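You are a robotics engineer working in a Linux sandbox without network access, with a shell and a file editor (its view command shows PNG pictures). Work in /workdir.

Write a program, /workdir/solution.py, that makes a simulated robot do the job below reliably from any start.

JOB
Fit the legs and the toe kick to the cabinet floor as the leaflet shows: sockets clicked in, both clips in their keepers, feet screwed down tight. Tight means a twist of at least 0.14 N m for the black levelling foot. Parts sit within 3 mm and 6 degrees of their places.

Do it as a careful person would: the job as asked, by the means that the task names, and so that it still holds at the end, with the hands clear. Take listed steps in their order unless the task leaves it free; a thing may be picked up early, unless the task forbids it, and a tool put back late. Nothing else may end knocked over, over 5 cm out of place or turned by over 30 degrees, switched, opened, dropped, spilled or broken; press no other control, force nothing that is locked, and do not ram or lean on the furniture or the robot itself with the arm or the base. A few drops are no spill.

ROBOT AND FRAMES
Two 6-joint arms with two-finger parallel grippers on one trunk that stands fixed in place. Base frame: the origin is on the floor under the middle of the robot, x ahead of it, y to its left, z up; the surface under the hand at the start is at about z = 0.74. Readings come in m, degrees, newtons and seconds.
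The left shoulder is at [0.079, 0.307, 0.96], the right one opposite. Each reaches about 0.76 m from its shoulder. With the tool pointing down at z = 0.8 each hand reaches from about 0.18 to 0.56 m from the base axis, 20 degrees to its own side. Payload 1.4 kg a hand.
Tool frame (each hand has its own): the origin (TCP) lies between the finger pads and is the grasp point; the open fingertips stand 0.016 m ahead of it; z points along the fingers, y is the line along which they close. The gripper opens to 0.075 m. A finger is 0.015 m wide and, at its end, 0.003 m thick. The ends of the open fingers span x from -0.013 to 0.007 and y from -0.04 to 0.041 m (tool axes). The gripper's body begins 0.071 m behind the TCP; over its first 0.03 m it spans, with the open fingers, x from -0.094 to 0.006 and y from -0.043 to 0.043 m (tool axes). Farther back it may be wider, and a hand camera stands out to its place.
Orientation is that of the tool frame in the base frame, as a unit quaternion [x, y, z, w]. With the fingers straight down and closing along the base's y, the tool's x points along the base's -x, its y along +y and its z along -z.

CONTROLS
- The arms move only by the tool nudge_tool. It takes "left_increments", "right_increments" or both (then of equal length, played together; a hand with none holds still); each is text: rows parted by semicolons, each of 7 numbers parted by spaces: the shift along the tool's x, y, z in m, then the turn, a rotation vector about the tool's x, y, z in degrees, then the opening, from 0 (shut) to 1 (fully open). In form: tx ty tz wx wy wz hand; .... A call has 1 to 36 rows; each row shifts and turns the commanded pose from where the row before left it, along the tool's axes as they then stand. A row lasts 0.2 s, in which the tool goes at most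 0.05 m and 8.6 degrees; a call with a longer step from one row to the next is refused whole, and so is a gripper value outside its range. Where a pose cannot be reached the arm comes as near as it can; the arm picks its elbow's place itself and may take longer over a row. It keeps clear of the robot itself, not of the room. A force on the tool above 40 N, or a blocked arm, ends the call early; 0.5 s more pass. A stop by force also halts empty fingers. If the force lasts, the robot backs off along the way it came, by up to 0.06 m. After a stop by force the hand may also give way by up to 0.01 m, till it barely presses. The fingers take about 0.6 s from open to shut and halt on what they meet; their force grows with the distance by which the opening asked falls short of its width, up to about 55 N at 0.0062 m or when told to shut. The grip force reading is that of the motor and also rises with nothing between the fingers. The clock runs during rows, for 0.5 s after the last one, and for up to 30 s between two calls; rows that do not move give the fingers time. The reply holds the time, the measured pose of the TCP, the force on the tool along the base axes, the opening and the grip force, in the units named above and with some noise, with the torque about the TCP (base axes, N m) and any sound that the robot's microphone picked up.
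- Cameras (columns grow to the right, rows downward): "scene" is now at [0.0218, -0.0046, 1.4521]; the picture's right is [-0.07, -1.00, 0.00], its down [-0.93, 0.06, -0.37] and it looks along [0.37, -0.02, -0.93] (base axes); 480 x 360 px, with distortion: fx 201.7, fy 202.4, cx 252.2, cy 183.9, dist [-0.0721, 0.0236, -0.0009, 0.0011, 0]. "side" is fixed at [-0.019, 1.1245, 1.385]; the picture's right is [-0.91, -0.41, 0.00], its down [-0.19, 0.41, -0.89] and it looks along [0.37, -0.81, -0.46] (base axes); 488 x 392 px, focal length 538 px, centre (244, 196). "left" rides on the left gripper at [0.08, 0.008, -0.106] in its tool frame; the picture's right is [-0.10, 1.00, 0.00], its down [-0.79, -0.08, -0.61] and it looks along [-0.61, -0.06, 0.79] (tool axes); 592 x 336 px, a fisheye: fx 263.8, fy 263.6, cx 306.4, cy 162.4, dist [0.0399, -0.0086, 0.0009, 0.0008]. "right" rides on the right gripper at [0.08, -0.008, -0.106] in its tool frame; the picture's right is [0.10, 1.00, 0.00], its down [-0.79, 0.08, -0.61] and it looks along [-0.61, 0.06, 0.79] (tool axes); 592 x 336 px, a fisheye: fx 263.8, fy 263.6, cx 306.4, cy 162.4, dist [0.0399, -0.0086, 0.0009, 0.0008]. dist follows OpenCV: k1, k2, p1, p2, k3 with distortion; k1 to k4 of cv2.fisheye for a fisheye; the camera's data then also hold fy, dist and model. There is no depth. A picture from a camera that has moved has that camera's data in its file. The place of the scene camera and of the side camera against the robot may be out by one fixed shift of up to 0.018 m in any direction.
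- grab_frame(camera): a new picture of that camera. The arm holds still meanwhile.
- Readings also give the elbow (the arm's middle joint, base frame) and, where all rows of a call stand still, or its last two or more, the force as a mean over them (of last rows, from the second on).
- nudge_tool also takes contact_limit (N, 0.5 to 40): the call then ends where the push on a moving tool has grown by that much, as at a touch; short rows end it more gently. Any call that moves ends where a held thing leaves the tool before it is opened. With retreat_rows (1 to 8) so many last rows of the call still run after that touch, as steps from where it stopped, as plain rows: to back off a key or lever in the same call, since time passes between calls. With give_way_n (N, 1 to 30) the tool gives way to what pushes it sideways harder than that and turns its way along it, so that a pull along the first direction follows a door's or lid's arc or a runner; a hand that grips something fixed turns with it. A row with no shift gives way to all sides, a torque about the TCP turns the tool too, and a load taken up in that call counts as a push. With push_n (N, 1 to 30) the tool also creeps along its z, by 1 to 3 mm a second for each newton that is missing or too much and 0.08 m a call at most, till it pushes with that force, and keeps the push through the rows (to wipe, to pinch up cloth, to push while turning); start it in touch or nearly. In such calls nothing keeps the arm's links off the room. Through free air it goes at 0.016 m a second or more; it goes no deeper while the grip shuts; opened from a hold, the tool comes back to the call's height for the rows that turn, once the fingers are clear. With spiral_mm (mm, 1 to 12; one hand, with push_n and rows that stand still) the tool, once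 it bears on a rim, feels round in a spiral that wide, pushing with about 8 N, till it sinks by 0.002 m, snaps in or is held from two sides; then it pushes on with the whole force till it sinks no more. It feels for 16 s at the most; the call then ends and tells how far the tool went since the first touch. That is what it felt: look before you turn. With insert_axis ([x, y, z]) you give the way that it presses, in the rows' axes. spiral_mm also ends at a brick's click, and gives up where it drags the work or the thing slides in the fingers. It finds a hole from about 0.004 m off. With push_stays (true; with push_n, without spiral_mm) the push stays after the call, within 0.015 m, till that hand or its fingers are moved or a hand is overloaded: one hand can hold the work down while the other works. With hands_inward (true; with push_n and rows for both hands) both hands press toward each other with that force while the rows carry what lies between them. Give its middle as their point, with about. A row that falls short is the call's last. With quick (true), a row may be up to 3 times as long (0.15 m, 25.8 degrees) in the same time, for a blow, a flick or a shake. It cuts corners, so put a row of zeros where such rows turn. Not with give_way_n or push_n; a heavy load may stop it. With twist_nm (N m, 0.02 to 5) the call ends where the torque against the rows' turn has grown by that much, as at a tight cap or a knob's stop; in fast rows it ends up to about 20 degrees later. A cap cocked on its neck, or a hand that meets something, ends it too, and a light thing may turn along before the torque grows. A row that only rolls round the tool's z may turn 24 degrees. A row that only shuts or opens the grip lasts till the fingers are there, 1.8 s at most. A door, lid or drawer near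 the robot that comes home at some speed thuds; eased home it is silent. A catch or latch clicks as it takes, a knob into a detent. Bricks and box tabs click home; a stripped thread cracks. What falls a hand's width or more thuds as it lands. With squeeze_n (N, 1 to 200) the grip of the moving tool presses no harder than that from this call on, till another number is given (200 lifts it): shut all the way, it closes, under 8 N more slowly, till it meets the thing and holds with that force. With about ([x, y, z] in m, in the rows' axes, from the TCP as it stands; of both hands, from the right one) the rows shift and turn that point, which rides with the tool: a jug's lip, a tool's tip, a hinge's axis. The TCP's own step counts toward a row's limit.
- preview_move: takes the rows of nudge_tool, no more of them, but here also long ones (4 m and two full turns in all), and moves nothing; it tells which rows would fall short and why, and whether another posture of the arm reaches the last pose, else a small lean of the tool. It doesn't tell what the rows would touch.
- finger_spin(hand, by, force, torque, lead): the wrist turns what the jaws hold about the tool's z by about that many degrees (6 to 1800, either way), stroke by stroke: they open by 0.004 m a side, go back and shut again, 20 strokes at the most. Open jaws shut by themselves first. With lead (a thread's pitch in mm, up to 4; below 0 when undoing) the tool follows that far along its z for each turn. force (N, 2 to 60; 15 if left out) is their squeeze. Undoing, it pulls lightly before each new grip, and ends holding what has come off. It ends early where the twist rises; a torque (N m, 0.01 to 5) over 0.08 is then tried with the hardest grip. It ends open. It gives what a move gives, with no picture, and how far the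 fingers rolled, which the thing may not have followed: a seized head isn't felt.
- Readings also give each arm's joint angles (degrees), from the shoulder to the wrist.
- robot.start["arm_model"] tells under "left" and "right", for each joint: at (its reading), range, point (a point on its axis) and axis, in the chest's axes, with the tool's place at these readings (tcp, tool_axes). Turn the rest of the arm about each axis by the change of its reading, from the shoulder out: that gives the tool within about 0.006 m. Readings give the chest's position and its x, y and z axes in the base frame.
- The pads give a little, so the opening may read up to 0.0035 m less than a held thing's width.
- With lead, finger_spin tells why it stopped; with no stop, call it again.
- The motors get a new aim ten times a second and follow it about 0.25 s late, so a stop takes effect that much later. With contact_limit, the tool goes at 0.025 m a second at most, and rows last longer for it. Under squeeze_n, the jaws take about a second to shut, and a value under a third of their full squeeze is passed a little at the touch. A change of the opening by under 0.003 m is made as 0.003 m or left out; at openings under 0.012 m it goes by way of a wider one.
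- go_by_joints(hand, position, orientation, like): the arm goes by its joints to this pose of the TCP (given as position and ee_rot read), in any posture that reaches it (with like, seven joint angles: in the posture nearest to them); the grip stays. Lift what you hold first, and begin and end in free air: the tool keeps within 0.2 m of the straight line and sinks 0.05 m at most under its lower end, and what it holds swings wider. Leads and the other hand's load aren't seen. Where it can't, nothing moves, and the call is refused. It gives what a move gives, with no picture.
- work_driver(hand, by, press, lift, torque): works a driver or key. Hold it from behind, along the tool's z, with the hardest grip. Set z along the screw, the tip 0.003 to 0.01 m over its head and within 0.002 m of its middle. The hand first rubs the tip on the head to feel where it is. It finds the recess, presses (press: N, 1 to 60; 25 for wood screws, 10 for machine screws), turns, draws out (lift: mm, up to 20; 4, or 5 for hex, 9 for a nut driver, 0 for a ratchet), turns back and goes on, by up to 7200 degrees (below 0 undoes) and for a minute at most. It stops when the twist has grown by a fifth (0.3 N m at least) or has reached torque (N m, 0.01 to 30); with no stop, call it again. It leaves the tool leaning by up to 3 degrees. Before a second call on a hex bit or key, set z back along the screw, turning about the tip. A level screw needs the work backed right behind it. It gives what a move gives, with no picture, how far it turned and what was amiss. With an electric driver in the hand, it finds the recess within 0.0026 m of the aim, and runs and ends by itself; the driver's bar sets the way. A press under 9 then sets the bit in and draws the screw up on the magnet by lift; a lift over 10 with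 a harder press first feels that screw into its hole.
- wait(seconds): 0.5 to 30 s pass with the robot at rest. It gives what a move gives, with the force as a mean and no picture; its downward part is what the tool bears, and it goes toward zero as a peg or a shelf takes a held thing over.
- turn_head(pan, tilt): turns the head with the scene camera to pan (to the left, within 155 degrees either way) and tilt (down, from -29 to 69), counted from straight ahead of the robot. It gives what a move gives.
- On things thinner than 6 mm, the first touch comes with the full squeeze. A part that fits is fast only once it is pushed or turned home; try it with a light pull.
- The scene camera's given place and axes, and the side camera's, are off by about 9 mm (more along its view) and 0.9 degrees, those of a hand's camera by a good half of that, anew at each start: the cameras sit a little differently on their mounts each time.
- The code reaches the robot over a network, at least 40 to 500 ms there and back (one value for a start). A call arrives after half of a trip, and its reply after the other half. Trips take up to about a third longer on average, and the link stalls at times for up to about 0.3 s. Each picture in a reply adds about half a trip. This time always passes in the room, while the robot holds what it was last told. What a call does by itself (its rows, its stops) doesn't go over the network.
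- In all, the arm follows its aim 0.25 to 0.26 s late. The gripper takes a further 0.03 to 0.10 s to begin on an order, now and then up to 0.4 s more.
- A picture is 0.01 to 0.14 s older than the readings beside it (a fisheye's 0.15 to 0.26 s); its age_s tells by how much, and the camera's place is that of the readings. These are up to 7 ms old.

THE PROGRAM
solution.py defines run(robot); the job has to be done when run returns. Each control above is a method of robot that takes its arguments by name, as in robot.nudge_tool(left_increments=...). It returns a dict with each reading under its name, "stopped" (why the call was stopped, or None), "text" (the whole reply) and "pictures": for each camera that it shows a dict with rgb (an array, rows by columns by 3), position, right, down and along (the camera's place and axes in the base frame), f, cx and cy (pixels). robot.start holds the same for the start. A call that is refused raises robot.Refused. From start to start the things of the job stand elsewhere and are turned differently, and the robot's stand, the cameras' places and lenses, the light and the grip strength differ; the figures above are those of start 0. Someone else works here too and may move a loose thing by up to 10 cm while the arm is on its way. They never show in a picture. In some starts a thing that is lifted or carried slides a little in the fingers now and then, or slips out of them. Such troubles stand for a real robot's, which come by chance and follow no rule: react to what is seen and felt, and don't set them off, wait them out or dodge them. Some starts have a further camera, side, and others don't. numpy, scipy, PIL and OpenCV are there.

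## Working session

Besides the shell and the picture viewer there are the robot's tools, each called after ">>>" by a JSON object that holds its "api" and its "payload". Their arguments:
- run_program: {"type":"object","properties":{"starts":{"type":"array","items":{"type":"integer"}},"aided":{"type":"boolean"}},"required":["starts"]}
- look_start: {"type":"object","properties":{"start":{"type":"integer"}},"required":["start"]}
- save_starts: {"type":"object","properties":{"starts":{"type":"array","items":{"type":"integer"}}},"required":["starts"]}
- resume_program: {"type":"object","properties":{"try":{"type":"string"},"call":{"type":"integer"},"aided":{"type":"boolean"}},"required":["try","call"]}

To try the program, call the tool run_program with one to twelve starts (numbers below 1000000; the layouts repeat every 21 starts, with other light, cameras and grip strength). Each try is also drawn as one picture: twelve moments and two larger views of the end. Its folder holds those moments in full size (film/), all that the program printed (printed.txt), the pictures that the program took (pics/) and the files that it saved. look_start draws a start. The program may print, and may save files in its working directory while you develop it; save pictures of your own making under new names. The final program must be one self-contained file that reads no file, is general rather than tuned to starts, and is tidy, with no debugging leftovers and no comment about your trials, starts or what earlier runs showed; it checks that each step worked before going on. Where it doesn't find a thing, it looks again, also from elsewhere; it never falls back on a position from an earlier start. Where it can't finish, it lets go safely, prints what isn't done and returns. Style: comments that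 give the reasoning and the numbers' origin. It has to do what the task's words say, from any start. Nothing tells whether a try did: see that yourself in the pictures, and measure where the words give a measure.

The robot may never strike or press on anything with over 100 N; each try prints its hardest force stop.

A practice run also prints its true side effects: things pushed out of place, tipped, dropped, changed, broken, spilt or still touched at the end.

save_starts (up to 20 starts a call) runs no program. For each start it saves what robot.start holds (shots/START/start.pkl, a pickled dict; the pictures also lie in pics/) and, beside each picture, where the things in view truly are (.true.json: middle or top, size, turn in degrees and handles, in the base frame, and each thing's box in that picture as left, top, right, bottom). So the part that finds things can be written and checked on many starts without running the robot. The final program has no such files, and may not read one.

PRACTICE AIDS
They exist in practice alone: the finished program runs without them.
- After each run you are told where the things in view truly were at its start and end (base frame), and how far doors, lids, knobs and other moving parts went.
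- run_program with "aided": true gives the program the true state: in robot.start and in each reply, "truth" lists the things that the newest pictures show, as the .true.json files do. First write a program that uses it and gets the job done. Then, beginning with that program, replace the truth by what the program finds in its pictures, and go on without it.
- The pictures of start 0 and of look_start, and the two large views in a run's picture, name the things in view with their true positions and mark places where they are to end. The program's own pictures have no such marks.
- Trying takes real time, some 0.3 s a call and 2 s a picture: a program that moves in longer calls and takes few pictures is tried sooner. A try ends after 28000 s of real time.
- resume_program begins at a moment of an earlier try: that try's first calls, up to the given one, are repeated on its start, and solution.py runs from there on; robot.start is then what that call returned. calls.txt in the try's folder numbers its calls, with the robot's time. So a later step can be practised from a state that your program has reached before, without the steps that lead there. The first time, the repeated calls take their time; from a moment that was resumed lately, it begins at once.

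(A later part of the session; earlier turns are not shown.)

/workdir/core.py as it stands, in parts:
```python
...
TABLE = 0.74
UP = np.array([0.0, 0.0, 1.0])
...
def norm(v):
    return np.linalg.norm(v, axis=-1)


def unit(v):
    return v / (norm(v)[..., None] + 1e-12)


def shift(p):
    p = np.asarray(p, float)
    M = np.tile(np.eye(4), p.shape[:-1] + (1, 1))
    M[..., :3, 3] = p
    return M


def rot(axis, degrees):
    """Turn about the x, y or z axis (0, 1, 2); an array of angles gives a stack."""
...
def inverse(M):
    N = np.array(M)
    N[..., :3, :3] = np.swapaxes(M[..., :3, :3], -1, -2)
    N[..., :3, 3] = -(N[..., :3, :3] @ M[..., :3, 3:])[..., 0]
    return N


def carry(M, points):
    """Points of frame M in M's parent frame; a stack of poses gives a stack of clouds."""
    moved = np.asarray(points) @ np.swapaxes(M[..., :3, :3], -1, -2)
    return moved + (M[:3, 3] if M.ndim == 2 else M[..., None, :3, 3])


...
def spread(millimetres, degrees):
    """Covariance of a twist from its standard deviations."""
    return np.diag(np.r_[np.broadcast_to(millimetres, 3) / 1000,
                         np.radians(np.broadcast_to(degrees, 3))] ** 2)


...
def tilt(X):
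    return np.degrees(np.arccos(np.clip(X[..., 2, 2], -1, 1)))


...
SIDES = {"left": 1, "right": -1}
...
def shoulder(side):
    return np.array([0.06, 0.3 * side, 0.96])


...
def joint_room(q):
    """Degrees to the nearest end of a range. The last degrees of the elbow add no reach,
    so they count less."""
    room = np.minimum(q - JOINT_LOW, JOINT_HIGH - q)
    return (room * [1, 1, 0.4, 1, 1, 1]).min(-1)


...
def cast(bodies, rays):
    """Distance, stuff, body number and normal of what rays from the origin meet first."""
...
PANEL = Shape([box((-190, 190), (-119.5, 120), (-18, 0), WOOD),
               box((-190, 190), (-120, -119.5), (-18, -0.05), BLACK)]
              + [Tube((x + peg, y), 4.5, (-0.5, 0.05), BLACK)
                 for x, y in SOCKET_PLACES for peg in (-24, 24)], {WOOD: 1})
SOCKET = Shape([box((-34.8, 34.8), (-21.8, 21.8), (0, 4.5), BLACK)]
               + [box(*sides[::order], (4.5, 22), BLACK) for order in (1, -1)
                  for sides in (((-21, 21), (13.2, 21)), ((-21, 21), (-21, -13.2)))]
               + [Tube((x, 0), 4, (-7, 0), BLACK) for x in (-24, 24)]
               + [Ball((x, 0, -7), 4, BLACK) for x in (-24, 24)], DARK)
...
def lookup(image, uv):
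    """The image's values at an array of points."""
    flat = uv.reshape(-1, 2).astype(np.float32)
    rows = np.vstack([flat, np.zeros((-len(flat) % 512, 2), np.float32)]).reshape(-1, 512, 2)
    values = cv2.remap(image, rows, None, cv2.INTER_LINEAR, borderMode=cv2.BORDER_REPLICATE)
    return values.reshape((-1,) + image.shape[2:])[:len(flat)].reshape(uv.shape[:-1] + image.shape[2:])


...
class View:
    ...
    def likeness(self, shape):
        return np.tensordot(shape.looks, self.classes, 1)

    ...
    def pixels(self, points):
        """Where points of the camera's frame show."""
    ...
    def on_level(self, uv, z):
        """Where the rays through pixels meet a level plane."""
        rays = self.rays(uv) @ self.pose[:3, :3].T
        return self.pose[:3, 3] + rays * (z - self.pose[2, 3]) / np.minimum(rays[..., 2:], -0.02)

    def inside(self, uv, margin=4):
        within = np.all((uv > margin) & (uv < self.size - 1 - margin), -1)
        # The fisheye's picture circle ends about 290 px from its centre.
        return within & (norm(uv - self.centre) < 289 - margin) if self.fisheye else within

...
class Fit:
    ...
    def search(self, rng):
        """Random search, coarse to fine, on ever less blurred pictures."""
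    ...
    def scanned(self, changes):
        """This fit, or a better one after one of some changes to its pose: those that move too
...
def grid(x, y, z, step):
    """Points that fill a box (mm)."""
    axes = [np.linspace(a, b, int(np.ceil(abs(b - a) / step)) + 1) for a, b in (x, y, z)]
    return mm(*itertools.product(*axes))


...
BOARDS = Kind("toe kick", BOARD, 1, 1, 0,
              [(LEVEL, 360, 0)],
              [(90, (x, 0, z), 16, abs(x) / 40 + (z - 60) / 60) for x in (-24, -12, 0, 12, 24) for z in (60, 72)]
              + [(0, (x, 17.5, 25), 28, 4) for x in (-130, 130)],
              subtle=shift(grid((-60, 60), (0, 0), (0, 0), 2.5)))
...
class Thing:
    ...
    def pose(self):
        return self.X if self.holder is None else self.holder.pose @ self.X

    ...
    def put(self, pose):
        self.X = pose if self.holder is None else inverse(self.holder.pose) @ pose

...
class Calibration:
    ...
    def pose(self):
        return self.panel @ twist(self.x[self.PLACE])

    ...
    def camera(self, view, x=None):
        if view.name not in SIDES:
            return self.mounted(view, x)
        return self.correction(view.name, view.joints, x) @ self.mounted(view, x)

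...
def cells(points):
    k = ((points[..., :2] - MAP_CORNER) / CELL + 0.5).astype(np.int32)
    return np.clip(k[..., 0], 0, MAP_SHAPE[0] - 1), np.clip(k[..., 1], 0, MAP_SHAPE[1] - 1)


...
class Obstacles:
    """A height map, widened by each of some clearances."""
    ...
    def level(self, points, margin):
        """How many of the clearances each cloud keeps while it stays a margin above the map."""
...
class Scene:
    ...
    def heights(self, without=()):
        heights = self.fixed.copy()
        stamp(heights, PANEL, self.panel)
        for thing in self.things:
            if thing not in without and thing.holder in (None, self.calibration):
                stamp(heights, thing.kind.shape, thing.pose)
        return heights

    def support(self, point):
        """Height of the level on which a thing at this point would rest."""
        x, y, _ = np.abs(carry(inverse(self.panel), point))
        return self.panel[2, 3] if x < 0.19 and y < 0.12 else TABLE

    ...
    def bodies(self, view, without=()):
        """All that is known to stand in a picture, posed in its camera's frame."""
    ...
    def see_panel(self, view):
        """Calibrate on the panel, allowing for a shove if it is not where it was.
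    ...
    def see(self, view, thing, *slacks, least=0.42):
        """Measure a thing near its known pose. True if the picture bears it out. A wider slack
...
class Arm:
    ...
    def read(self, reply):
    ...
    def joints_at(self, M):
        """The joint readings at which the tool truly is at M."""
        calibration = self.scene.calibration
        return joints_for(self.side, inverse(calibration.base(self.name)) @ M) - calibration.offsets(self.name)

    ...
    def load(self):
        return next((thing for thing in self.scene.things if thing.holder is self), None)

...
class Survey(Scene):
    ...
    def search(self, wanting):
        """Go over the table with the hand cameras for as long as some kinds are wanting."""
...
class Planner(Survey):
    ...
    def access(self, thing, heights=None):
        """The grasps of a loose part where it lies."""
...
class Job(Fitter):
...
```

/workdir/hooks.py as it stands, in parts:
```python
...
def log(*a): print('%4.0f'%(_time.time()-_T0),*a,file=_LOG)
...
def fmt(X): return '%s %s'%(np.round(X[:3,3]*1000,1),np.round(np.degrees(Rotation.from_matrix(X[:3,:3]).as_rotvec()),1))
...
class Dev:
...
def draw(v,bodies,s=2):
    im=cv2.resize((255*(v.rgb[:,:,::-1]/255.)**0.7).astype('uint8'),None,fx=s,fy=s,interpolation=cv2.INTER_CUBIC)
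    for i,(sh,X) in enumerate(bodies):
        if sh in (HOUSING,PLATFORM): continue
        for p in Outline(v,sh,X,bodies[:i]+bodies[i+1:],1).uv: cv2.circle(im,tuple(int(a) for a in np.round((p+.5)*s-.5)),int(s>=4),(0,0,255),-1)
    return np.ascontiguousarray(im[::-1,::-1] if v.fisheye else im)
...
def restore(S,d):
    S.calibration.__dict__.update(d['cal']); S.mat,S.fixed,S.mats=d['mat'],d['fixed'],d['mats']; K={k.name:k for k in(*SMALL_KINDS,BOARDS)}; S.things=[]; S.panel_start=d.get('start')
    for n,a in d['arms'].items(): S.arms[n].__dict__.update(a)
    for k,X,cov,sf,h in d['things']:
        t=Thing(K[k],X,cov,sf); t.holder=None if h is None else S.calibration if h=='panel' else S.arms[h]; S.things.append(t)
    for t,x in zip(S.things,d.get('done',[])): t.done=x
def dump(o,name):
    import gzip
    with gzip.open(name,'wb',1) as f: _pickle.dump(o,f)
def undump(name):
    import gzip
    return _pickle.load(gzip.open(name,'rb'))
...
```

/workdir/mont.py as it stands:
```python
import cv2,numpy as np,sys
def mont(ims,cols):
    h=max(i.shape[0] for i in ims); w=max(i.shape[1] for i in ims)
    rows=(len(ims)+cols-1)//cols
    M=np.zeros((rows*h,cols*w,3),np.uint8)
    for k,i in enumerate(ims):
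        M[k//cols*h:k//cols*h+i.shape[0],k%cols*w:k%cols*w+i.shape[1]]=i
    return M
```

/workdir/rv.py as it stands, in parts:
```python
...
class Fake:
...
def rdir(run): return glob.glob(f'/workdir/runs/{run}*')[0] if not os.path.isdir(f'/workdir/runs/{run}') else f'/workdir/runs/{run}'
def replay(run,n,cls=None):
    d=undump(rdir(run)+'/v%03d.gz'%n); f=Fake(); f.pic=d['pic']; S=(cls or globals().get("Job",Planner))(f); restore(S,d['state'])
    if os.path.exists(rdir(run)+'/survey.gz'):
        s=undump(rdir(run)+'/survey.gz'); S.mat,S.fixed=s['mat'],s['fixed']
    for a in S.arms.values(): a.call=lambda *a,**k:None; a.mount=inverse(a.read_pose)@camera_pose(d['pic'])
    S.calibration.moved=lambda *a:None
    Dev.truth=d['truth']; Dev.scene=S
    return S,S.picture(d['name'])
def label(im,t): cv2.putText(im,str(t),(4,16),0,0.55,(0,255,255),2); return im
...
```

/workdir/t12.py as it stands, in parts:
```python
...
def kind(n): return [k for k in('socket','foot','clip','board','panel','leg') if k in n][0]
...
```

```bash
cd /workdir && grep -n "toe kick\|TROUBLE\|stopped\|STEP toe\|settle" runs/039_start40/log.txt | awk 'NR<400' | grep -v "^[0-9]*: *[0-9]*   settle.*XX" | sed -n '1,200p' | grep -n "toe\|TROUBLE\|stopp" | cut -c1-230 | head -50
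```

```text
1:63: 135   add toe kick [ 2 66  4] y0 t1/0 d0.28
2:64: 135 == survey panel err [-0.4 -0.5  0.2] 0.2 15 [] socket [ 2  1 -1] y0 t31/31 d0.30; socket [ 0  1 -1] y1 t0/0 d0.36; clip [-1  0  1] y1 t0/0 d0.41; leg [2 1 3] y-1 t0/0 d0.33; leg [-2  3  4] y-4 t0/0 d0.42; socket [2 0 4] 
17:170: 271   call 146 nudge_tool {} stopped in row 5 (left hand): the force on the tool passed its limit at 42 N (the readings are from after the stop); the commanded pose is now the measured one
19:172: 272 !! TROUBLE the fingers closed to 0.000 m on the socket call 147 pic 30 attempt step fit_socket bring carry_out grasp close_on
21:184: 290   call 159 nudge_tool {} stopped in row 2 (right hand): the force on the tool passed its limit at 47 N (the readings are from after the stop); the commanded pose is now the measured one
23:186: 291 !! TROUBLE the fingers closed to 0.000 m on the socket call 160 pic 32 attempt step fit_socket bring carry_out grasp close_on
27:210: 325   see False q0.45 s0.42 n149 c0.85 [0. 0. 0.] [0. 0. 0.] toe kick [33 65 28] y-1 t0/90 d0.28
48:356: 500 == STEP toe kick [314. -47.] call 317 t696 cpu64
49:357: 500 plan toe kick [232 125 782] right c2.1 g185 w0.0 lean8 room19 roll19 -> lean7 room27 roll42 [314 -47 758] final 0.0s
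50:360: 506   see False q0.39 s0.39 n229 c0.01 [0. 0. 0.] [0. 0. 0.] toe kick [33 65 28] y-1 t0/90 d0.28
51:362: 506 plan toe kick [232 125 782] right c1.2 g185 w0.0 lean8 room19 roll19 -> lean7 room27 roll42 [314 -46 758] final 0.0s
52:365: 510   see False q0.39 s0.38 n227 c0.01 [0. 0. 0.] [0. 0. 0.] toe kick [33 65 28] y-1 t0/90 d0.28
53:367: 511 plan toe kick [232 125 782] right c1.2 g185 w0.0 lean8 room19 roll19 -> lean7 room27 roll42 [314 -46 758] final 0.0s
54:370: 514   see False q0.38 s0.38 n225 c0.01 [0. 0. 0.] [0. 0. 0.] toe kick [33 65 28] y-1 t0/90 d0.28
55:372: 514 plan toe kick [232 125 782] right c1.2 g185 w0.0 lean8 room19 roll19 -> lean7 room27 roll42 [314 -46 758] final 0.0s
56:375: 517   see False q0.39 s0.39 n227 c0.01 [0. 0. 0.] [0. 0. 0.] toe kick [33 65 28] y-1 t0/90 d0.28
57:377: 517 plan toe kick [232 125 782] right c1.2 g185 w0.0 lean8 room19 roll19 -> lean7 room27 roll42 [314 -46 758] final 0.0s
58:380: 521   see False q0.38 s0.38 n225 c0.01 [0. 0. 0.] [0. 0. 0.] toe kick [33 65 28] y-1 t0/90 d0.28
59:382: 522 plan toe kick [232 125 782] right c1.2 g185 w0.0 lean8 room19 roll19 -> lean7 room27 roll42 [314 -46 758] final 0.1s
60:385: 525   see False q0.39 s0.39 n227 c0.01 [0. 0. 0.] [0. 0. 0.] toe kick [33 65 28] y-1 t0/90 d0.28
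61:387: 525 plan toe kick [232 125 782] right c1.2 g185 w0.0 lean8 room19 roll19 -> lean7 room27 roll42 [314 -46 758] final 0.0s
62:390: 528   see False q0.38 s0.38 n223 c0.01 [0. 0. 0.] [0. 0. 0.] toe kick [33 65 28] y-1 t0/90 d0.28
63:392: 528 plan toe kick [232 125 782] right c1.2 g185 w0.0 lean8 room19 roll19 -> lean7 room27 roll42 [314 -46 758] final 0.0s
64:395: 531   see False q0.39 s0.39 n229 c0.01 [0. 0. 0.] [0. 0. 0.] toe kick [33 65 28] y-1 t0/90 d0.28
65:397: 532 !! TROUBLE no good view of a toe kick call 342 pic 64 attempt step fit_board place_board bring approach
66:402: 535 == STEP toe kick [314. -46.] call 344 t757 cpu73
67:403: 535 plan toe kick [232 125 782] left c2.1 g164 w0.0 lean0 room17 roll-34 -> lean0 room18 roll-30 [314 -46 758] final 0.0s
68:406: 539   see False q0.44 s0.43 n249 c0.02 [0. 0. 0.] [0. 0. 0.] toe kick [33 65 28] y-1 t0/90 d0.28
69:407: 539 plan toe kick [232 125 782] left c1.2 g164 w0.0 lean0 room17 roll-34 -> lean0 room18 roll-30 [314 -46 758] final 0.0s
70:410: 542   see False q0.45 s0.44 n256 c0.02 [0. 0. 0.] [0. 0. 0.] toe kick [33 65 28] y-1 t0/90 d0.28
71:411: 542 plan toe kick [232 125 782] left c1.2 g164 w0.0 lean0 room17 roll-34 -> lean0 room18 roll-30 [313 -46 758] final 0.0s
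72:414: 545   see False q0.44 s0.43 n248 c0.02 [0. 0. 0.] [0. 0. 0.] toe kick [33 65 28] y-1 t0/90 d0.28
73:415: 546 plan toe kick [232 125 782] left c1.2 g164 w0.0 lean0 room17 roll-34 -> lean0 room18 roll-30 [313 -46 758] final 0.0s
74:418: 549   see False q0.08 s0.08 n47 c0.28 [0. 0. 0.] [0. 0. 0.] toe kick [33 65 28] y-1 t0/90 d0.28
75:419: 549 plan toe kick [232 125 782] left c1.2 g164 w0.0 lean0 room17 roll-34 -> lean0 room18 roll-30 [313 -46 758] final 0.0s
76:422: 552   see False q0.44 s0.43 n250 c0.02 [0. 0. 0.] [0. 0. 0.] toe kick [33 65 28] y-1 t0/90 d0.28
77:423: 552 plan toe kick [232 125 782] left c1.2 g164 w0.0 lean0 room17 roll-34 -> lean0 room18 roll-30 [313 -46 758] final 0.0s
78:426: 555   see False q0.44 s0.43 n249 c0.02 [0. 0. 0.] [0. 0. 0.] toe kick [33 65 28] y-1 t0/90 d0.28
79:427: 556 plan toe kick [232 125 782] left c1.2 g164 w0.0 lean0 room17 roll-34 -> lean0 room18 roll-30 [313 -46 758] final 0.0s
80:430: 559   see False q0.08 s0.07 n46 c0.29 [0. 0. 0.] [0. 0. 0.] toe kick [33 65 28] y-1 t0/90 d0.28
81:431: 559 plan toe kick [232 125 782] left c1.2 g164 w0.0 lean0 room17 roll-34 -> lean0 room18 roll-30 [313 -46 758] final 0.0s
82:434: 562   see False q0.44 s0.43 n250 c0.02 [0. 0. 0.] [0. 0. 0.] toe kick [33 65 28] y-1 t0/90 d0.28
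83:435: 563 !! TROUBLE no good view of a toe kick call 368 pic 73 attempt step fit_board place_board bring approach
84:440: 565 == STEP toe kick [313. -46.] call 370 t807 cpu82
85:441: 565 plan toe kick [232 125 782] left c3.8 g167 w0.0 lean22 room11 roll-43 -> lean23 room30 roll-33 [313 -46 758] final 0.0s
86:444: 569   see False q0.10 s0.10 n65 c0.26 [0. 0. 0.] [0. 0. 0.] toe kick [33 65 28] y-1 t0/90 d0.28
87:445: 569 plan toe kick [232 125 782] left c3.0 g167 w0.0 lean22 room11 roll-43 -> lean23 room30 roll-33 [313 -47 758] final 0.0s
88:448: 572   see False q0.11 s0.10 n66 c0.25 [0. 0. 0.] [0. 0. 0.] toe kick [33 65 28] y-1 t0/90 d0.28
89:449: 572 plan toe kick [232 125 782] left c3.0 g167 w0.0 lean22 room11 roll-43 -> lean23 room30 roll-33 [313 -46 758] final 0.1s
90:452: 576   see False q0.10 s0.10 n62 c0.26 [0. 0. 0.] [0. 0. 0.] toe kick [33 65 28] y-1 t0/90 d0.28
```

```bash
cd /workdir && grep -n "TROUBLE\|== STEP toe\|plan toe\|grasped toe" runs/039_start41/log.txt | cut -c1-200 | head; ls runs/039_start41/cp_* | tr '\n' ' '
```

```text
222: 345 plan toe kick [304  63 782] left c1.9 g164 w0.0 lean0 room28 roll-37 -> lean0 room29 roll-31 [260  20 740] STAGE 2.2s
227: 354 plan toe kick [303  64 782] left c0.9 g164 w0.0 lean0 room28 roll-37 -> lean0 room29 roll-31 [260  20 740] STAGE 1.6s
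230: 360 >> grasped toe kick w16.0 call 212
342: 545 !! TROUBLE the leg is not in its place call 345 pic 50 attempt step check
419: 625 !! TROUBLE the leg is not in its place call 413 pic 62 attempt step check
523: 750 !! TROUBLE the leg is not in its place call 501 pic 78 attempt step check
557: 786 == STEP toe kick [573. -24.] call 527 t1079 cpu88
558: 788 plan toe kick [266  21 782] right c12.5 g184 w0.0 lean0 room28 roll27 -> lean0 room19 roll29 [ 260 -140  740] STAGE 1.8s
563: 800 plan toe kick [264  21 783] right c11.5 g184 w0.0 lean0 room28 roll27 -> lean0 room19 roll29 [ 260 -140  740] STAGE 2.1s
566: 806 >> grasped toe kick w16.0 call 537
runs/039_start41/cp_124.gz runs/039_start41/cp_153.gz runs/039_start41/cp_202.gz runs/039_start41/cp_345.gz runs/039_start41/cp_347.gz runs/039_start41/cp_376.gz runs/039_start41/cp_413.gz runs/039_start41/cp_415.gz runs/039_start41/cp_42.gz runs/039_start41/cp_443.gz runs/039_start41/cp_467.gz runs/039_start41/cp_501.gz runs/039_start41/cp_503.gz runs/039_start41/cp_527.gz runs/039_start41/cp_557.gz runs/039_start41/cp_69.gz 
```

```bash
cd /workdir && cat > t45.py <<'E'
from rv import *
import rv,re; rv.log=lambda *a:None
# every picture in which the board was measured while not held
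rows=[]
for lg in sorted(glob.glob('runs/03[1-9]_*/log.txt')):
    run=lg.split('/')[1]; pic=None; got=[]
    for l in open(lg):
        m=re.search(r'picture (\d+) (\w+)',l)
        if m: pic=int(m.group(1))
        if 'see True' in l and 'toe kick' in l and pic not in got: got.append(pic)
    for n in got:
        try: d=undump(rdir(run)+'/v%03d.gz'%n)
        except Exception: continue
        b=[t for t in d['state']['things'] if t[0]=='toe kick']; u=[u for u in d['truth'] if 'board' in u['name']]
        if b and u and b[0][4] in (None,'panel') and u[0]['tilt']<5: rows.append((run,n,b[0][4]))
print(len(rows)); import pickle; pickle.dump(rows,open('tmp/boardpics.pkl','wb'))
import collections; print(collections.Counter((r[0],r[2]) for r in rows))
E
python3 t45.py
```

```text
203
Counter({('039_start37', 'panel'): 22, ('039_start36', None): 21, ('039_start36', 'panel'): 20, ('031_start7', 'panel'): 18, ('031_start7', None): 12, ('031_start9', 'panel'): 12, ('039_start37', None): 11, ('039_start41', None): 10, ('031_start9', None): 9, ('031_start10', None): 7, ('039_start26', None): 7, ('039_start39', None): 7, ('031_start4', None): 6, ('039_start39', 'panel'): 6, ('031_start6', None): 5, ('031_start10', 'panel'): 4, ('031_start3', None): 4, ('031_start6', 'panel'): 4, ('031_start12', None): 3, ('031_start11', None): 2, ('038_start20', None): 2, ('039_start35', None): 2, ('031_start0', None): 1, ('031_start2', None): 1, ('031_start5', None): 1, ('038_start13', None): 1, ('038_start14', None): 1, ('038_start15', None): 1, ('038_start17', None): 1, ('038_start18', None): 1, ('039_start21', None): 1})
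```

```bash
cd /workdir && cat > t46.py <<'E'
from rv import *
import rv,pickle; rv.log=lambda *a:None
rows=pickle.load(open('tmp/boardpics.pkl','rb'))
def along(S,view,thing):
    x = np.arange(-0.33, 0.33, 0.002)
    points = carry(inverse(view.pose) @ thing.pose, np.outer(x,[1,0,0])+0.085*UP)
    uv = view.pixels(points)
    known = view.inside(uv) & (points[:,2] > 0.02) & (cast(S.bodies(view, [thing, PANEL]), unit(points))[2] < 0)
    votes = (2*lookup(view.likeness(SOCKET), uv)/0.7).clip(0,2) - 1
    gains = np.convolve(votes*known, np.ones(190), 'valid'); shifts=(np.arange(len(gains))-70)*0.002
    k=np.argmax(gains-20*np.abs(shifts))
    ends=[known[(x>a)&(x<b)].mean() for a,b in((-.22,-.16),(.16,.22))]
    return shifts[k],gains[k]-gains[70],ends,(votes*known)[np.abs(x)<.19].sum()/max(1,known[np.abs(x)<.19].sum())
seen=set()
for run,n,h in rows[::2]:
    S,v=replay(run,n); b=[t for t in S.things if t.kind is BOARDS][0]; u=[u for u in Dev.truth if 'board' in u['name']][0]
    if v.name in SIDES: S.see_panel(v)
    dy=(u['yaw']-b.heading+90)%180-90
    b.put(shift([*u['centre'][:2],S.support(np.array(u['centre']))])@rot(2,b.heading+dy)@shift([0,-0.004,0])); b.cov=spread((0,2,0),(0,0,1))
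    BOARDS.subtle=()
    ok=S.see(v,b,spread((0.3,2,1),(0.2,0.2,0.5)),least=0.4)
    s,g,ends,m=along(S,v,b)
    f=Dev.last; f2=f.scanned(shift(grid((-60, 60), (0, 0), (0, 0), 2.5)))
    print(run,n,v.name,h,ok,'q%.2f'%f.quality,'top %.0f gain %.0f ends %.1f %.1f mean %.2f'%(s*1000,g,*ends,m),'scan %.0f'%((inverse(f.X)@f2.X)[0,3]*1000))
E
timeout 550 python3 t46.py > tmp/o46.txt 2>&1; wc -l tmp/o46.txt; awk '{t=$8<0?-$8:$8; s=$NF<0?-$NF:$NF; if (t>8||s>8) print}' tmp/o46.txt | head -50; echo; head -12 tmp/o46.txt
```

```text
102 tmp/o46.txt
031_start9 78 right None True q0.83 top 0 gain 0 ends 0.0 0.0 mean 0.99 scan -37
039_start26 15 left None True q0.60 top 140 gain 16 ends 0.0 1.0 mean 0.77 scan 0
039_start26 19 left None True q0.66 top 140 gain 19 ends 0.0 1.0 mean 0.77 scan -0
039_start26 24 left None True q0.66 top 140 gain 17 ends 0.0 1.0 mean 0.76 scan 0
039_start36 84 left panel True q0.56 top 2 gain 0 ends 0.0 1.0 mean 0.94 scan -58
039_start36 97 left panel True q0.54 top 0 gain 0 ends 0.0 1.0 mean 0.94 scan -55
039_start36 121 left panel True q0.53 top 0 gain 0 ends 0.0 1.0 mean 0.94 scan -57
039_start41 36 left None True q0.72 top 0 gain 0 ends 0.0 0.0 mean 0.88 scan 20

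031_start0 13 left None True q0.75 top 0 gain 0 ends 1.0 0.9 mean 0.93 scan 0
031_start10 12 left None True q0.85 top 0 gain 0 ends 1.0 1.0 mean 0.93 scan 0
031_start10 41 left None True q0.84 top 0 gain 0 ends 0.4 1.0 mean 0.59 scan 0
031_start10 65 left None True q0.70 top 0 gain 0 ends 0.0 0.0 mean 0.91 scan -3
031_start10 69 left panel True q0.71 top -2 gain 1 ends 0.0 0.8 mean 0.92 scan 0
031_start10 73 left panel True q0.69 top 0 gain 0 ends 1.0 1.0 mean 0.94 scan 0
031_start11 10 right None True q0.72 top 0 gain 0 ends 0.9 1.0 mean 0.80 scan 0
031_start12 11 right None True q0.66 top 0 gain 0 ends 1.0 1.0 mean 0.89 scan 0
031_start12 14 left None True q0.71 top 0 gain 0 ends 1.0 1.0 mean 0.91 scan 0
031_start3 9 right None True q0.80 top 0 gain 0 ends 0.4 0.0 mean 0.97 scan -0
031_start3 13 left None True q0.79 top 0 gain 0 ends 0.0 1.0 mean 0.92 scan 0
031_start4 11 left None True q0.68 top 0 gain 0 ends 0.1 0.0 mean 0.97 scan -2
```

```bash
cd /workdir && python3 - <<'E'
s=open('t46.py').read()
s=s.replace("[2] < 0)\n","[2] < 0) & S.mat[cells(view.on_level(uv,TABLE))]\n")
s=s.replace("for run,n,h in rows[::2]:","for run,n,h in rows:")
a=s.index("    f=Dev.last;")
s=s[:a]+"""    out=[]
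    for d in (-0.1,-0.05,0.05,0.1):
        X=b.pose; b.put(X@shift([d,0,0])); out.append(round((along(S,v,b)[0]+d)*1000)); b.put(X)
    print(run,n,v.name,h,ok,'q%.2f'%Dev.last.quality,'top %.0f gain %.0f ends %.1f %.1f mean %.2f'%(s*1000,g,*ends,m),out)
"""
open('t46.py','w').write(s)
E
timeout 570 python3 t46.py > tmp/o46.txt 2>&1; wc -l tmp/o46.txt; awk '{t=$8<0?-$8:$8; if (t>6) print}' tmp/o46.txt | head -30; echo; grep None tmp/o46.txt | awk 'NR%4==0' | cut -d' ' -f1,2,7- | head -30; S=1.5 python3 rv.py 039_start26 15 19 >/dev/null
```

```text
203 tmp/o46.txt
038_start15 15 left None True q0.58 top 24 gain 12 ends 1.0 0.0 mean 0.80 [24, 24, 24, 24]
039_start37 131 right panel True q0.83 top -28 gain 1 ends 0.4 0.0 mean 0.94 [-68, -50, -28, -28]
039_start39 111 left None True q0.91 top 140 gain 30 ends 0.0 0.5 mean 1.00 [40, 90, 162, 162]
039_start41 11 right None True q0.66 top 8 gain 4 ends 0.7 0.0 mean 0.89 [8, 8, 8, 8]

031_start10 16 top 0 gain 0 ends 0.0 1.0 mean 0.98 [0, 0, 0, 0]
031_start10 70 top 0 gain 0 ends 0.0 0.0 mean 0.99 [-94, -50, 50, 100]
031_start12 13 top 0 gain 0 ends 0.3 0.0 mean 0.96 [-98, -50, 12, 12]
031_start3 12 top 0 gain 0 ends 0.0 1.0 mean 0.92 [0, 0, 0, 0]
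031_start4 47 top 4 gain 1 ends 1.0 0.0 mean 0.93 [4, 4, 4, 4]
031_start4 88 top 4 gain 2 ends 1.0 0.0 mean 0.93 [4, 4, 4, 4]
031_start6 30 top 0 gain 0 ends 0.0 0.0 mean 0.00 [-100, -50, 50, 100]
031_start7 69 top 0 gain 0 ends 0.0 0.0 mean 0.98 [-100, -50, 50, 74]
031_start7 85 top 0 gain 0 ends 0.0 0.0 mean 0.99 [-100, -50, 50, 90]
031_start7 97 top 0 gain 0 ends 0.0 0.0 mean 0.99 [-100, -50, 50, 92]
031_start9 61 top 0 gain 0 ends 0.0 0.0 mean 1.00 [-100, -50, 50, 98]
031_start9 73 top 0 gain 0 ends 0.0 0.0 mean 0.97 [-92, -50, 50, 100]
038_start13 11 top 0 gain 0 ends 1.0 1.0 mean 0.86 [0, 0, 2, 2]
038_start18 13 top 0 gain 0 ends 0.4 0.0 mean 0.90 [-6, -6, 50, 70]
039_start26 9 top 4 gain 2 ends 1.0 0.0 mean 0.96 [4, 4, 4, 4]
039_start26 21 top 0 gain 0 ends 0.0 0.0 mean 0.00 [-100, -50, 50, 100]
039_start35 28 top 0 gain 0 ends 0.0 0.0 mean 1.00 [-100, -50, 50, 100]
039_start36 34 top 0 gain 0 ends 0.0 0.0 mean 0.68 [-100, -50, 50, 100]
039_start36 62 top 0 gain 0 ends 0.0 0.0 mean 0.92 [-96, -50, 50, 100]
039_start36 85 top 0 gain 0 ends 0.0 0.0 mean 0.97 [-100, -50, 50, 60]
039_start36 98 top 0 gain 0 ends 0.0 0.0 mean 0.96 [-100, -50, 50, 62]
039_start36 116 top 2 gain 0 ends 0.5 1.0 mean 0.90 [2, 2, 2, 2]
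039_start37 103 top 0 gain 0 ends 0.0 0.0 mean 0.99 [-100, -50, 50, 76]
039_start37 123 top 0 gain 0 ends 0.0 0.0 mean 1.00 [-100, -50, 50, 80]
039_start37 144 top 0 gain 0 ends 0.0 0.0 mean 0.99 [-100, -50, 50, 80]
039_start39 111 top 140 gain 30 ends 0.0 0.5 mean 1.00 [40, 90, 162, 162]
039_start41 11 top 8 gain 4 ends 0.7 0.0 mean 0.89 [8, 8, 8, 8]
039_start41 32 top 6 gain 3 ends 0.0 1.0 mean 0.90 [6, 6, 6, 6]
039_start41 84 top 0 gain 0 ends 0.0 0.0 mean 1.00 [-100, -50, 50, 100]
```

View /workdir/tmp/a.png

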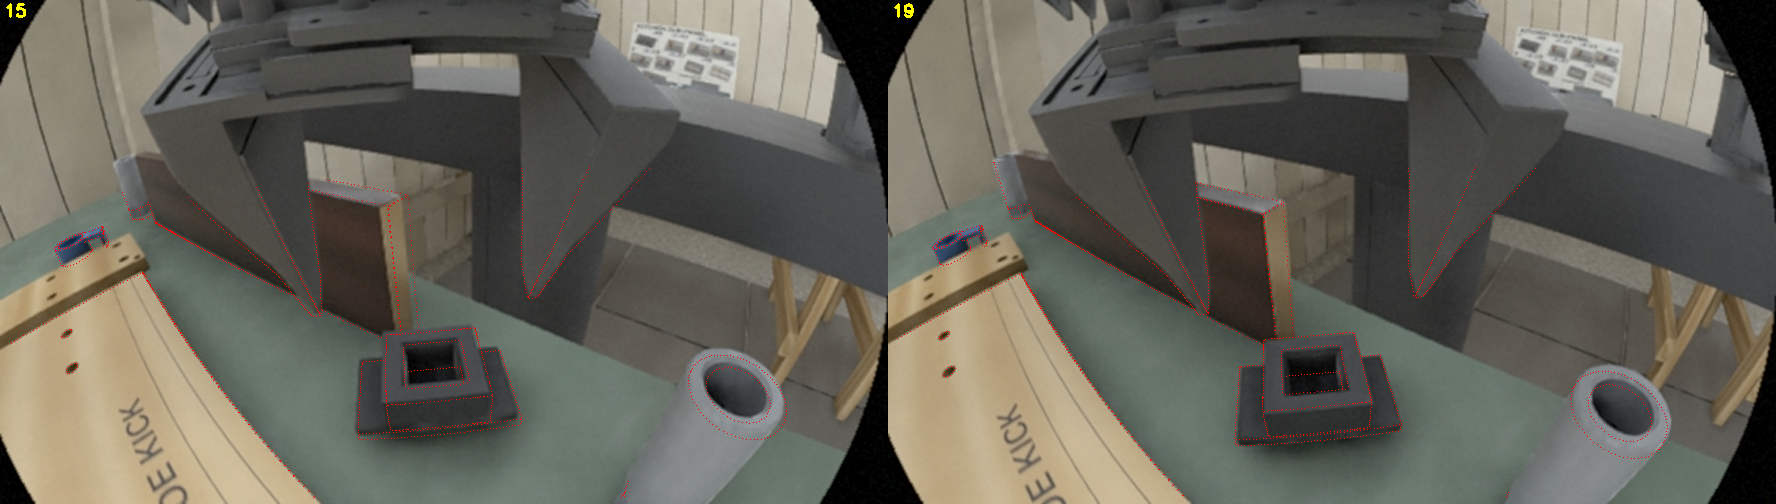

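```bash
cd /workdir && sed -n '566,600p' runs/039_start41/log.txt | cut -c1-220; cat > t47.py <<'E'
from rv import *
import rv; rv.log=lambda *a:None
S=Job(Fake()); restore(S,undump('runs/039_start41/cp_557.gz'))
A=S.arms['right']; print(A.joints,A.load and A.load.kind.name, A.pose[:3,3], fmt(S.panel))
h=S.heights(); im=cv2.applyColorMap(np.uint8(np.clip((h-0.74)/0.15,0,1)*255),cv2.COLORMAP_JET)
P=carry(A.pose,A.points(0)); r,c=cells(P)
im[r,c]=255
print(P[:,2].min())
cv2.imwrite('tmp/a.png',cv2.resize(im[::-1,::-1][100:520,100:750],None,fx=2,fy=2,interpolation=0))
O=Obstacles(h)
for up in (0,0.025,0.05,0.08,0.12,0.17,0.23):
    M=shift(up*UP)@A.pose; print(up,joint_room(A.joints_at(M)),A.joints_at(M),O.level(carry(M[None],A.points(0)),0.025),O.level(carry(M[None],A.points(0)),0.012))
for up in (0,0.025,0.05,0.08,0.12,0.17,0.23):
    M=shift(up*UP)@A.home; print(up,joint_room(A.joints_at(M)),A.joints_at(M),O.level(carry(M[None],A.points(0)),0.025),O.level(carry(M[None],A.points(0)),0.012),carry(M,A.points(0))[:,2].min())
E
python3 t47.py
```

```text
 806 >> grasped toe kick w16.0 call 537
 810 picture 85 right call 540
 810   learn panel_in q0.92 s0.92 n299 [-0.8  1.  -1.5] [ 0.3  0.2 -0.1] off [ 0.2  0.8  0.6  1.3 -1.9  1.9] panel err [ 0.7 -3.6 -0.4] -0.5
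 811   see True q0.73 s0.72 n178 c0.96 [ 0.2 -0.1  0.4] [-0.1 -0.2 -0.1] toe kick [ 1 -3  0] y-1 t0/1 d0.19
 811 >> watch 85 q0.73 [-105.1  311.7    5.9] [ -0.5   0.3 162.9] TRUE [-107.6  301.7    5.5] y163 t1
 812   settle 1 [-0.3  0.7  0.2] [ 0.4 -0.3 -1.1]
 817 >> lower 813.2:-3.1 812.0:-2.5 810.0:-2.3 808.5:-1.2 807.6:5.5 [-108.8  313.7  -17.8] [  0.4  -0.1 164.3]
 819 plan toe kick [ 267 -144  781] right c7.7 g140 w0.5 lean30 room21 roll19 -> lean30 room7 roll-108 [572 -24 758] final 0.0s
 821 picture 86 right call 551
 822   learn panel_in q0.93 s0.93 n329 [-1.1  2.9 -1.2] [0.3 0.4 0.3] off [ 0.1  0.7  0.5  1.1 -1.8  1.8] panel err [ 0.5 -3.6 -0.4] -0.5
 823   see True q0.74 s0.74 n465 c0.62 [-14.5  -0.2   0.6] [-0.  -0.   0.4] toe kick [2 9 1] y0 t0/0 d0.26
 824 plan toe kick [ 270 -130  783] right c7.2 g140 w0.5 lean30 room19 roll19 -> lean30 room7 roll-108 [572 -24 758] final 0.0s
 827   settle 2 [ 0.4 -0.3  0.9] [ 0.1  0.5 -0.2]
 827   settle 1 [ 0.3  0.1 -0.5] [-0.3 -0.3  0.1]
 830 >> grasped toe kick w16.0 call 557
 830 !! TROUBLE no free way for the right hand call 557 pic 86 attempt step fit_board place_board bring carry_out travel route
 830 CHECKPOINT  557
 830 !! TROUBLE no free way for the right hand call 557 pic 86 attempt recover look_round overview park travel route
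 830 CHECKPOINT  557
 830 !! TROUBLE no free way for the right hand call 557 pic 86 attempt recover look_round overview park travel route
 830 CHECKPOINT  557
 831 !! TROUBLE no free way for the right hand call 557 pic 86 attempt recover look_round overview park travel route
 831 CHECKPOINT  557
 831 !! TROUBLE no free way for the right hand call 557 pic 86 attempt recover look_round overview park travel route
 831 CHECKPOINT  557
 831 !! TROUBLE no free way for the right hand call 557 pic 86 attempt recover look_round overview park travel route
 831 CHECKPOINT  557
 831 Traceback (most recent call last):
  File "solution.py", line 2511, in attempt
    action(*arguments)
    ~~~~~~^^^^^^^^^^^^
  File "solution.py", line 2503, in recover
    self.look_round()
    ~~~~~~~~~~~~~~~^^
  File "solution.py", line 1681, in look_round
[52.4 40.  89.4 73.9 -8.9 19.1] toe kick [ 0.3 -0.1  0.9] [472.5 -26.6 757.6] [-0.   0.  91.5]
0.7659890564298847
0 14.081203117204993 [52.3 40.  89.4 73.9 -8.8 19.1] [4] [5]
0.025 9.513873279253218 [52.3 37.8 87.1 78.5 -8.8 19.1] [5] [5]
0.05 4.7528208706764445 [52.3 35.9 84.2 83.2 -8.9 19.2] [5] [5]
0.08 -1.222296022151312 [52.2 34.2 79.9 89.2 -8.9 19.2] [5] [5]
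0.12 -9.705721005314444 [52.1 33.1 72.6 97.7 -8.9 19.3] [5] [5]
0.17 -21.573717305900644 [ 52.1  33.9  59.9 109.6  -8.9  19.4] [5] [5]
0.23 -41.62746756932472 [ 52.   42.   31.7 129.6  -9.   19.4] [5] [5]
0 8.908007854144131 [-65.9   2.2  96.6  79.1   0.9   4. ] [0] [0] 0.8288359183122953
0.025 3.149474344299904 [-65.9   2.8  90.2  84.9   0.9   3.9] [0] [0] 0.8538359183122952
0.05 -2.7659991020389185 [-65.8   4.1  83.   90.8   0.9   3.8] [0] [1] 0.8788359183122953
0.08 -10.261321003743149 [-65.7   6.5  73.1  98.3   0.9   3.7] [1] [1] 0.9088359183122954
0.12 -21.72430785895864 [-65.5  11.8  56.3 109.7   0.9   3.6] [1] [1] 0.9488359183122954
0.17 -49.67009842194088 [-65.4  29.8  10.4 137.7   0.9   3.4] [2] [4] 0.9988359183122952
0.23 -77.52126131107971 [-65.2  26.8 -14.5 165.5   0.9   3.2] [5] [5] 1.0588359183122953
```

View /workdir/tmp/a.png

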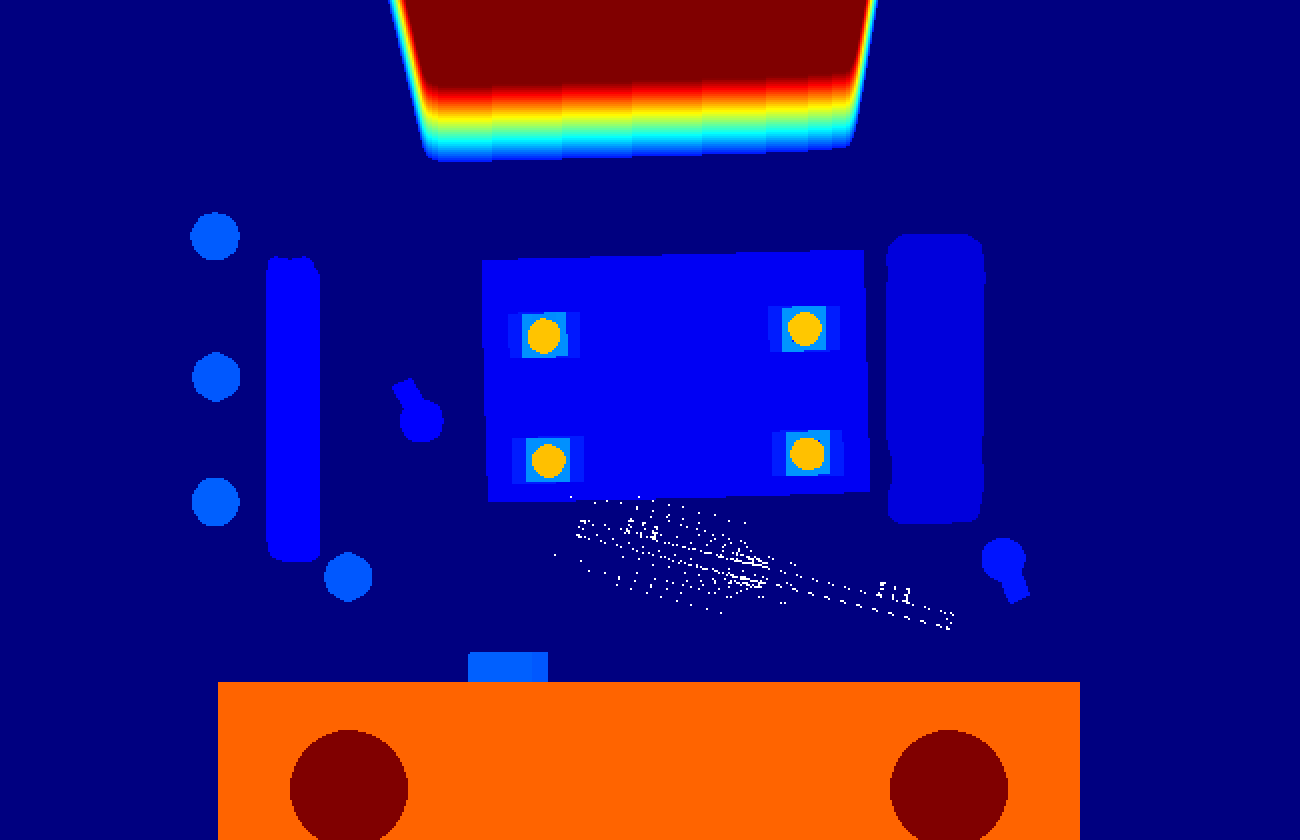

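```bash
cd /workdir && cat > t48.py <<'E'
from rv import *
import rv; rv.log=lambda *a:None
ims=[]
for run in ('039_start21','039_start26','039_start35','039_start37'):
    S,v=replay(run,1); restore(S,undump(rdir(run)+'/survey.gz')); v.pose=S.calibration.camera(v)
    im=draw(v,[],3)[120:800,270:1220]; ims.append(label(np.ascontiguousarray(im),run))
    for t in S.things:
        r=min(norm((t.middle-shoulder(s))[:2]) for s in (1,-1))
        if r>0.6: print(run,t.kind.name,np.round(t.middle*1000),'r%.0f tilt%.0f head%.0f'%(r*1000,tilt(t.pose),t.heading),np.isfinite(S.access(t).costs).sum())
cv2.imwrite('tmp/a.png',mont(ims,2))
E
python3 t48.py; cat t42.py
```

```text
039_start21 clip [ 681. -408.  748.] r630 tilt0 head116 1
039_start21 socket [ 782. -343.  755.] r723 tilt2 head162 0
039_start21 foot [692.  61. 755.] r676 tilt0 head-0 1
039_start26 leg [ 666. -430.  779.] r620 tilt0 head24 19
039_start26 socket [ 687. -143.  758.] r646 tilt0 head126 2
039_start26 socket [ 713. -307.  755.] r653 tilt0 head-3 5
039_start26 socket [ 791. -235.  756.] r734 tilt1 head17 0
039_start26 foot [615. 531. 757.] r601 tilt0 head-0 4
039_start35 clip [ 697. -258.  750.] r638 tilt0 head129 7
039_start35 socket [ 781. -164.  755.] r734 tilt0 head-2 0
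039_start35 clip [808. 368. 746.] r751 tilt0 head73 0
039_start37 socket [ 744. -425.  757.] r695 tilt1 head51 0
from rv import *
import rv; rv.log=lambda *a:None
rs=np.arange(0.55,0.85,0.002)
for tipz in (0.005,0.015,0.028):
  print('tip z',tipz)
  for roll in (0,20,35,50,70,90):
    out=[]
    for lean in (40,45,48,52,56,60,65,70):
        tips=shoulder(-1)*[1,1,0]+np.outer(rs,[1,0,0])+[0,0,TABLE+tipz]
        T=hand_pose(tips,0,lean)@rot(2,roll)@shift([0,0,-0.0165])
        q=joints_for(-1,T); room=joint_room(q)
        low=(carry(T[0],BODY_POINTS)[:,2].min()-TABLE)*1000
        out.append('%d: %3.0f/%3.0f (%3.0f)'%(lean,rs[room>2].max()*1000 if (room>2).any() else 0, rs[q[:,2]>12].max()*1000,low))
    print(roll,' '.join(out))
```

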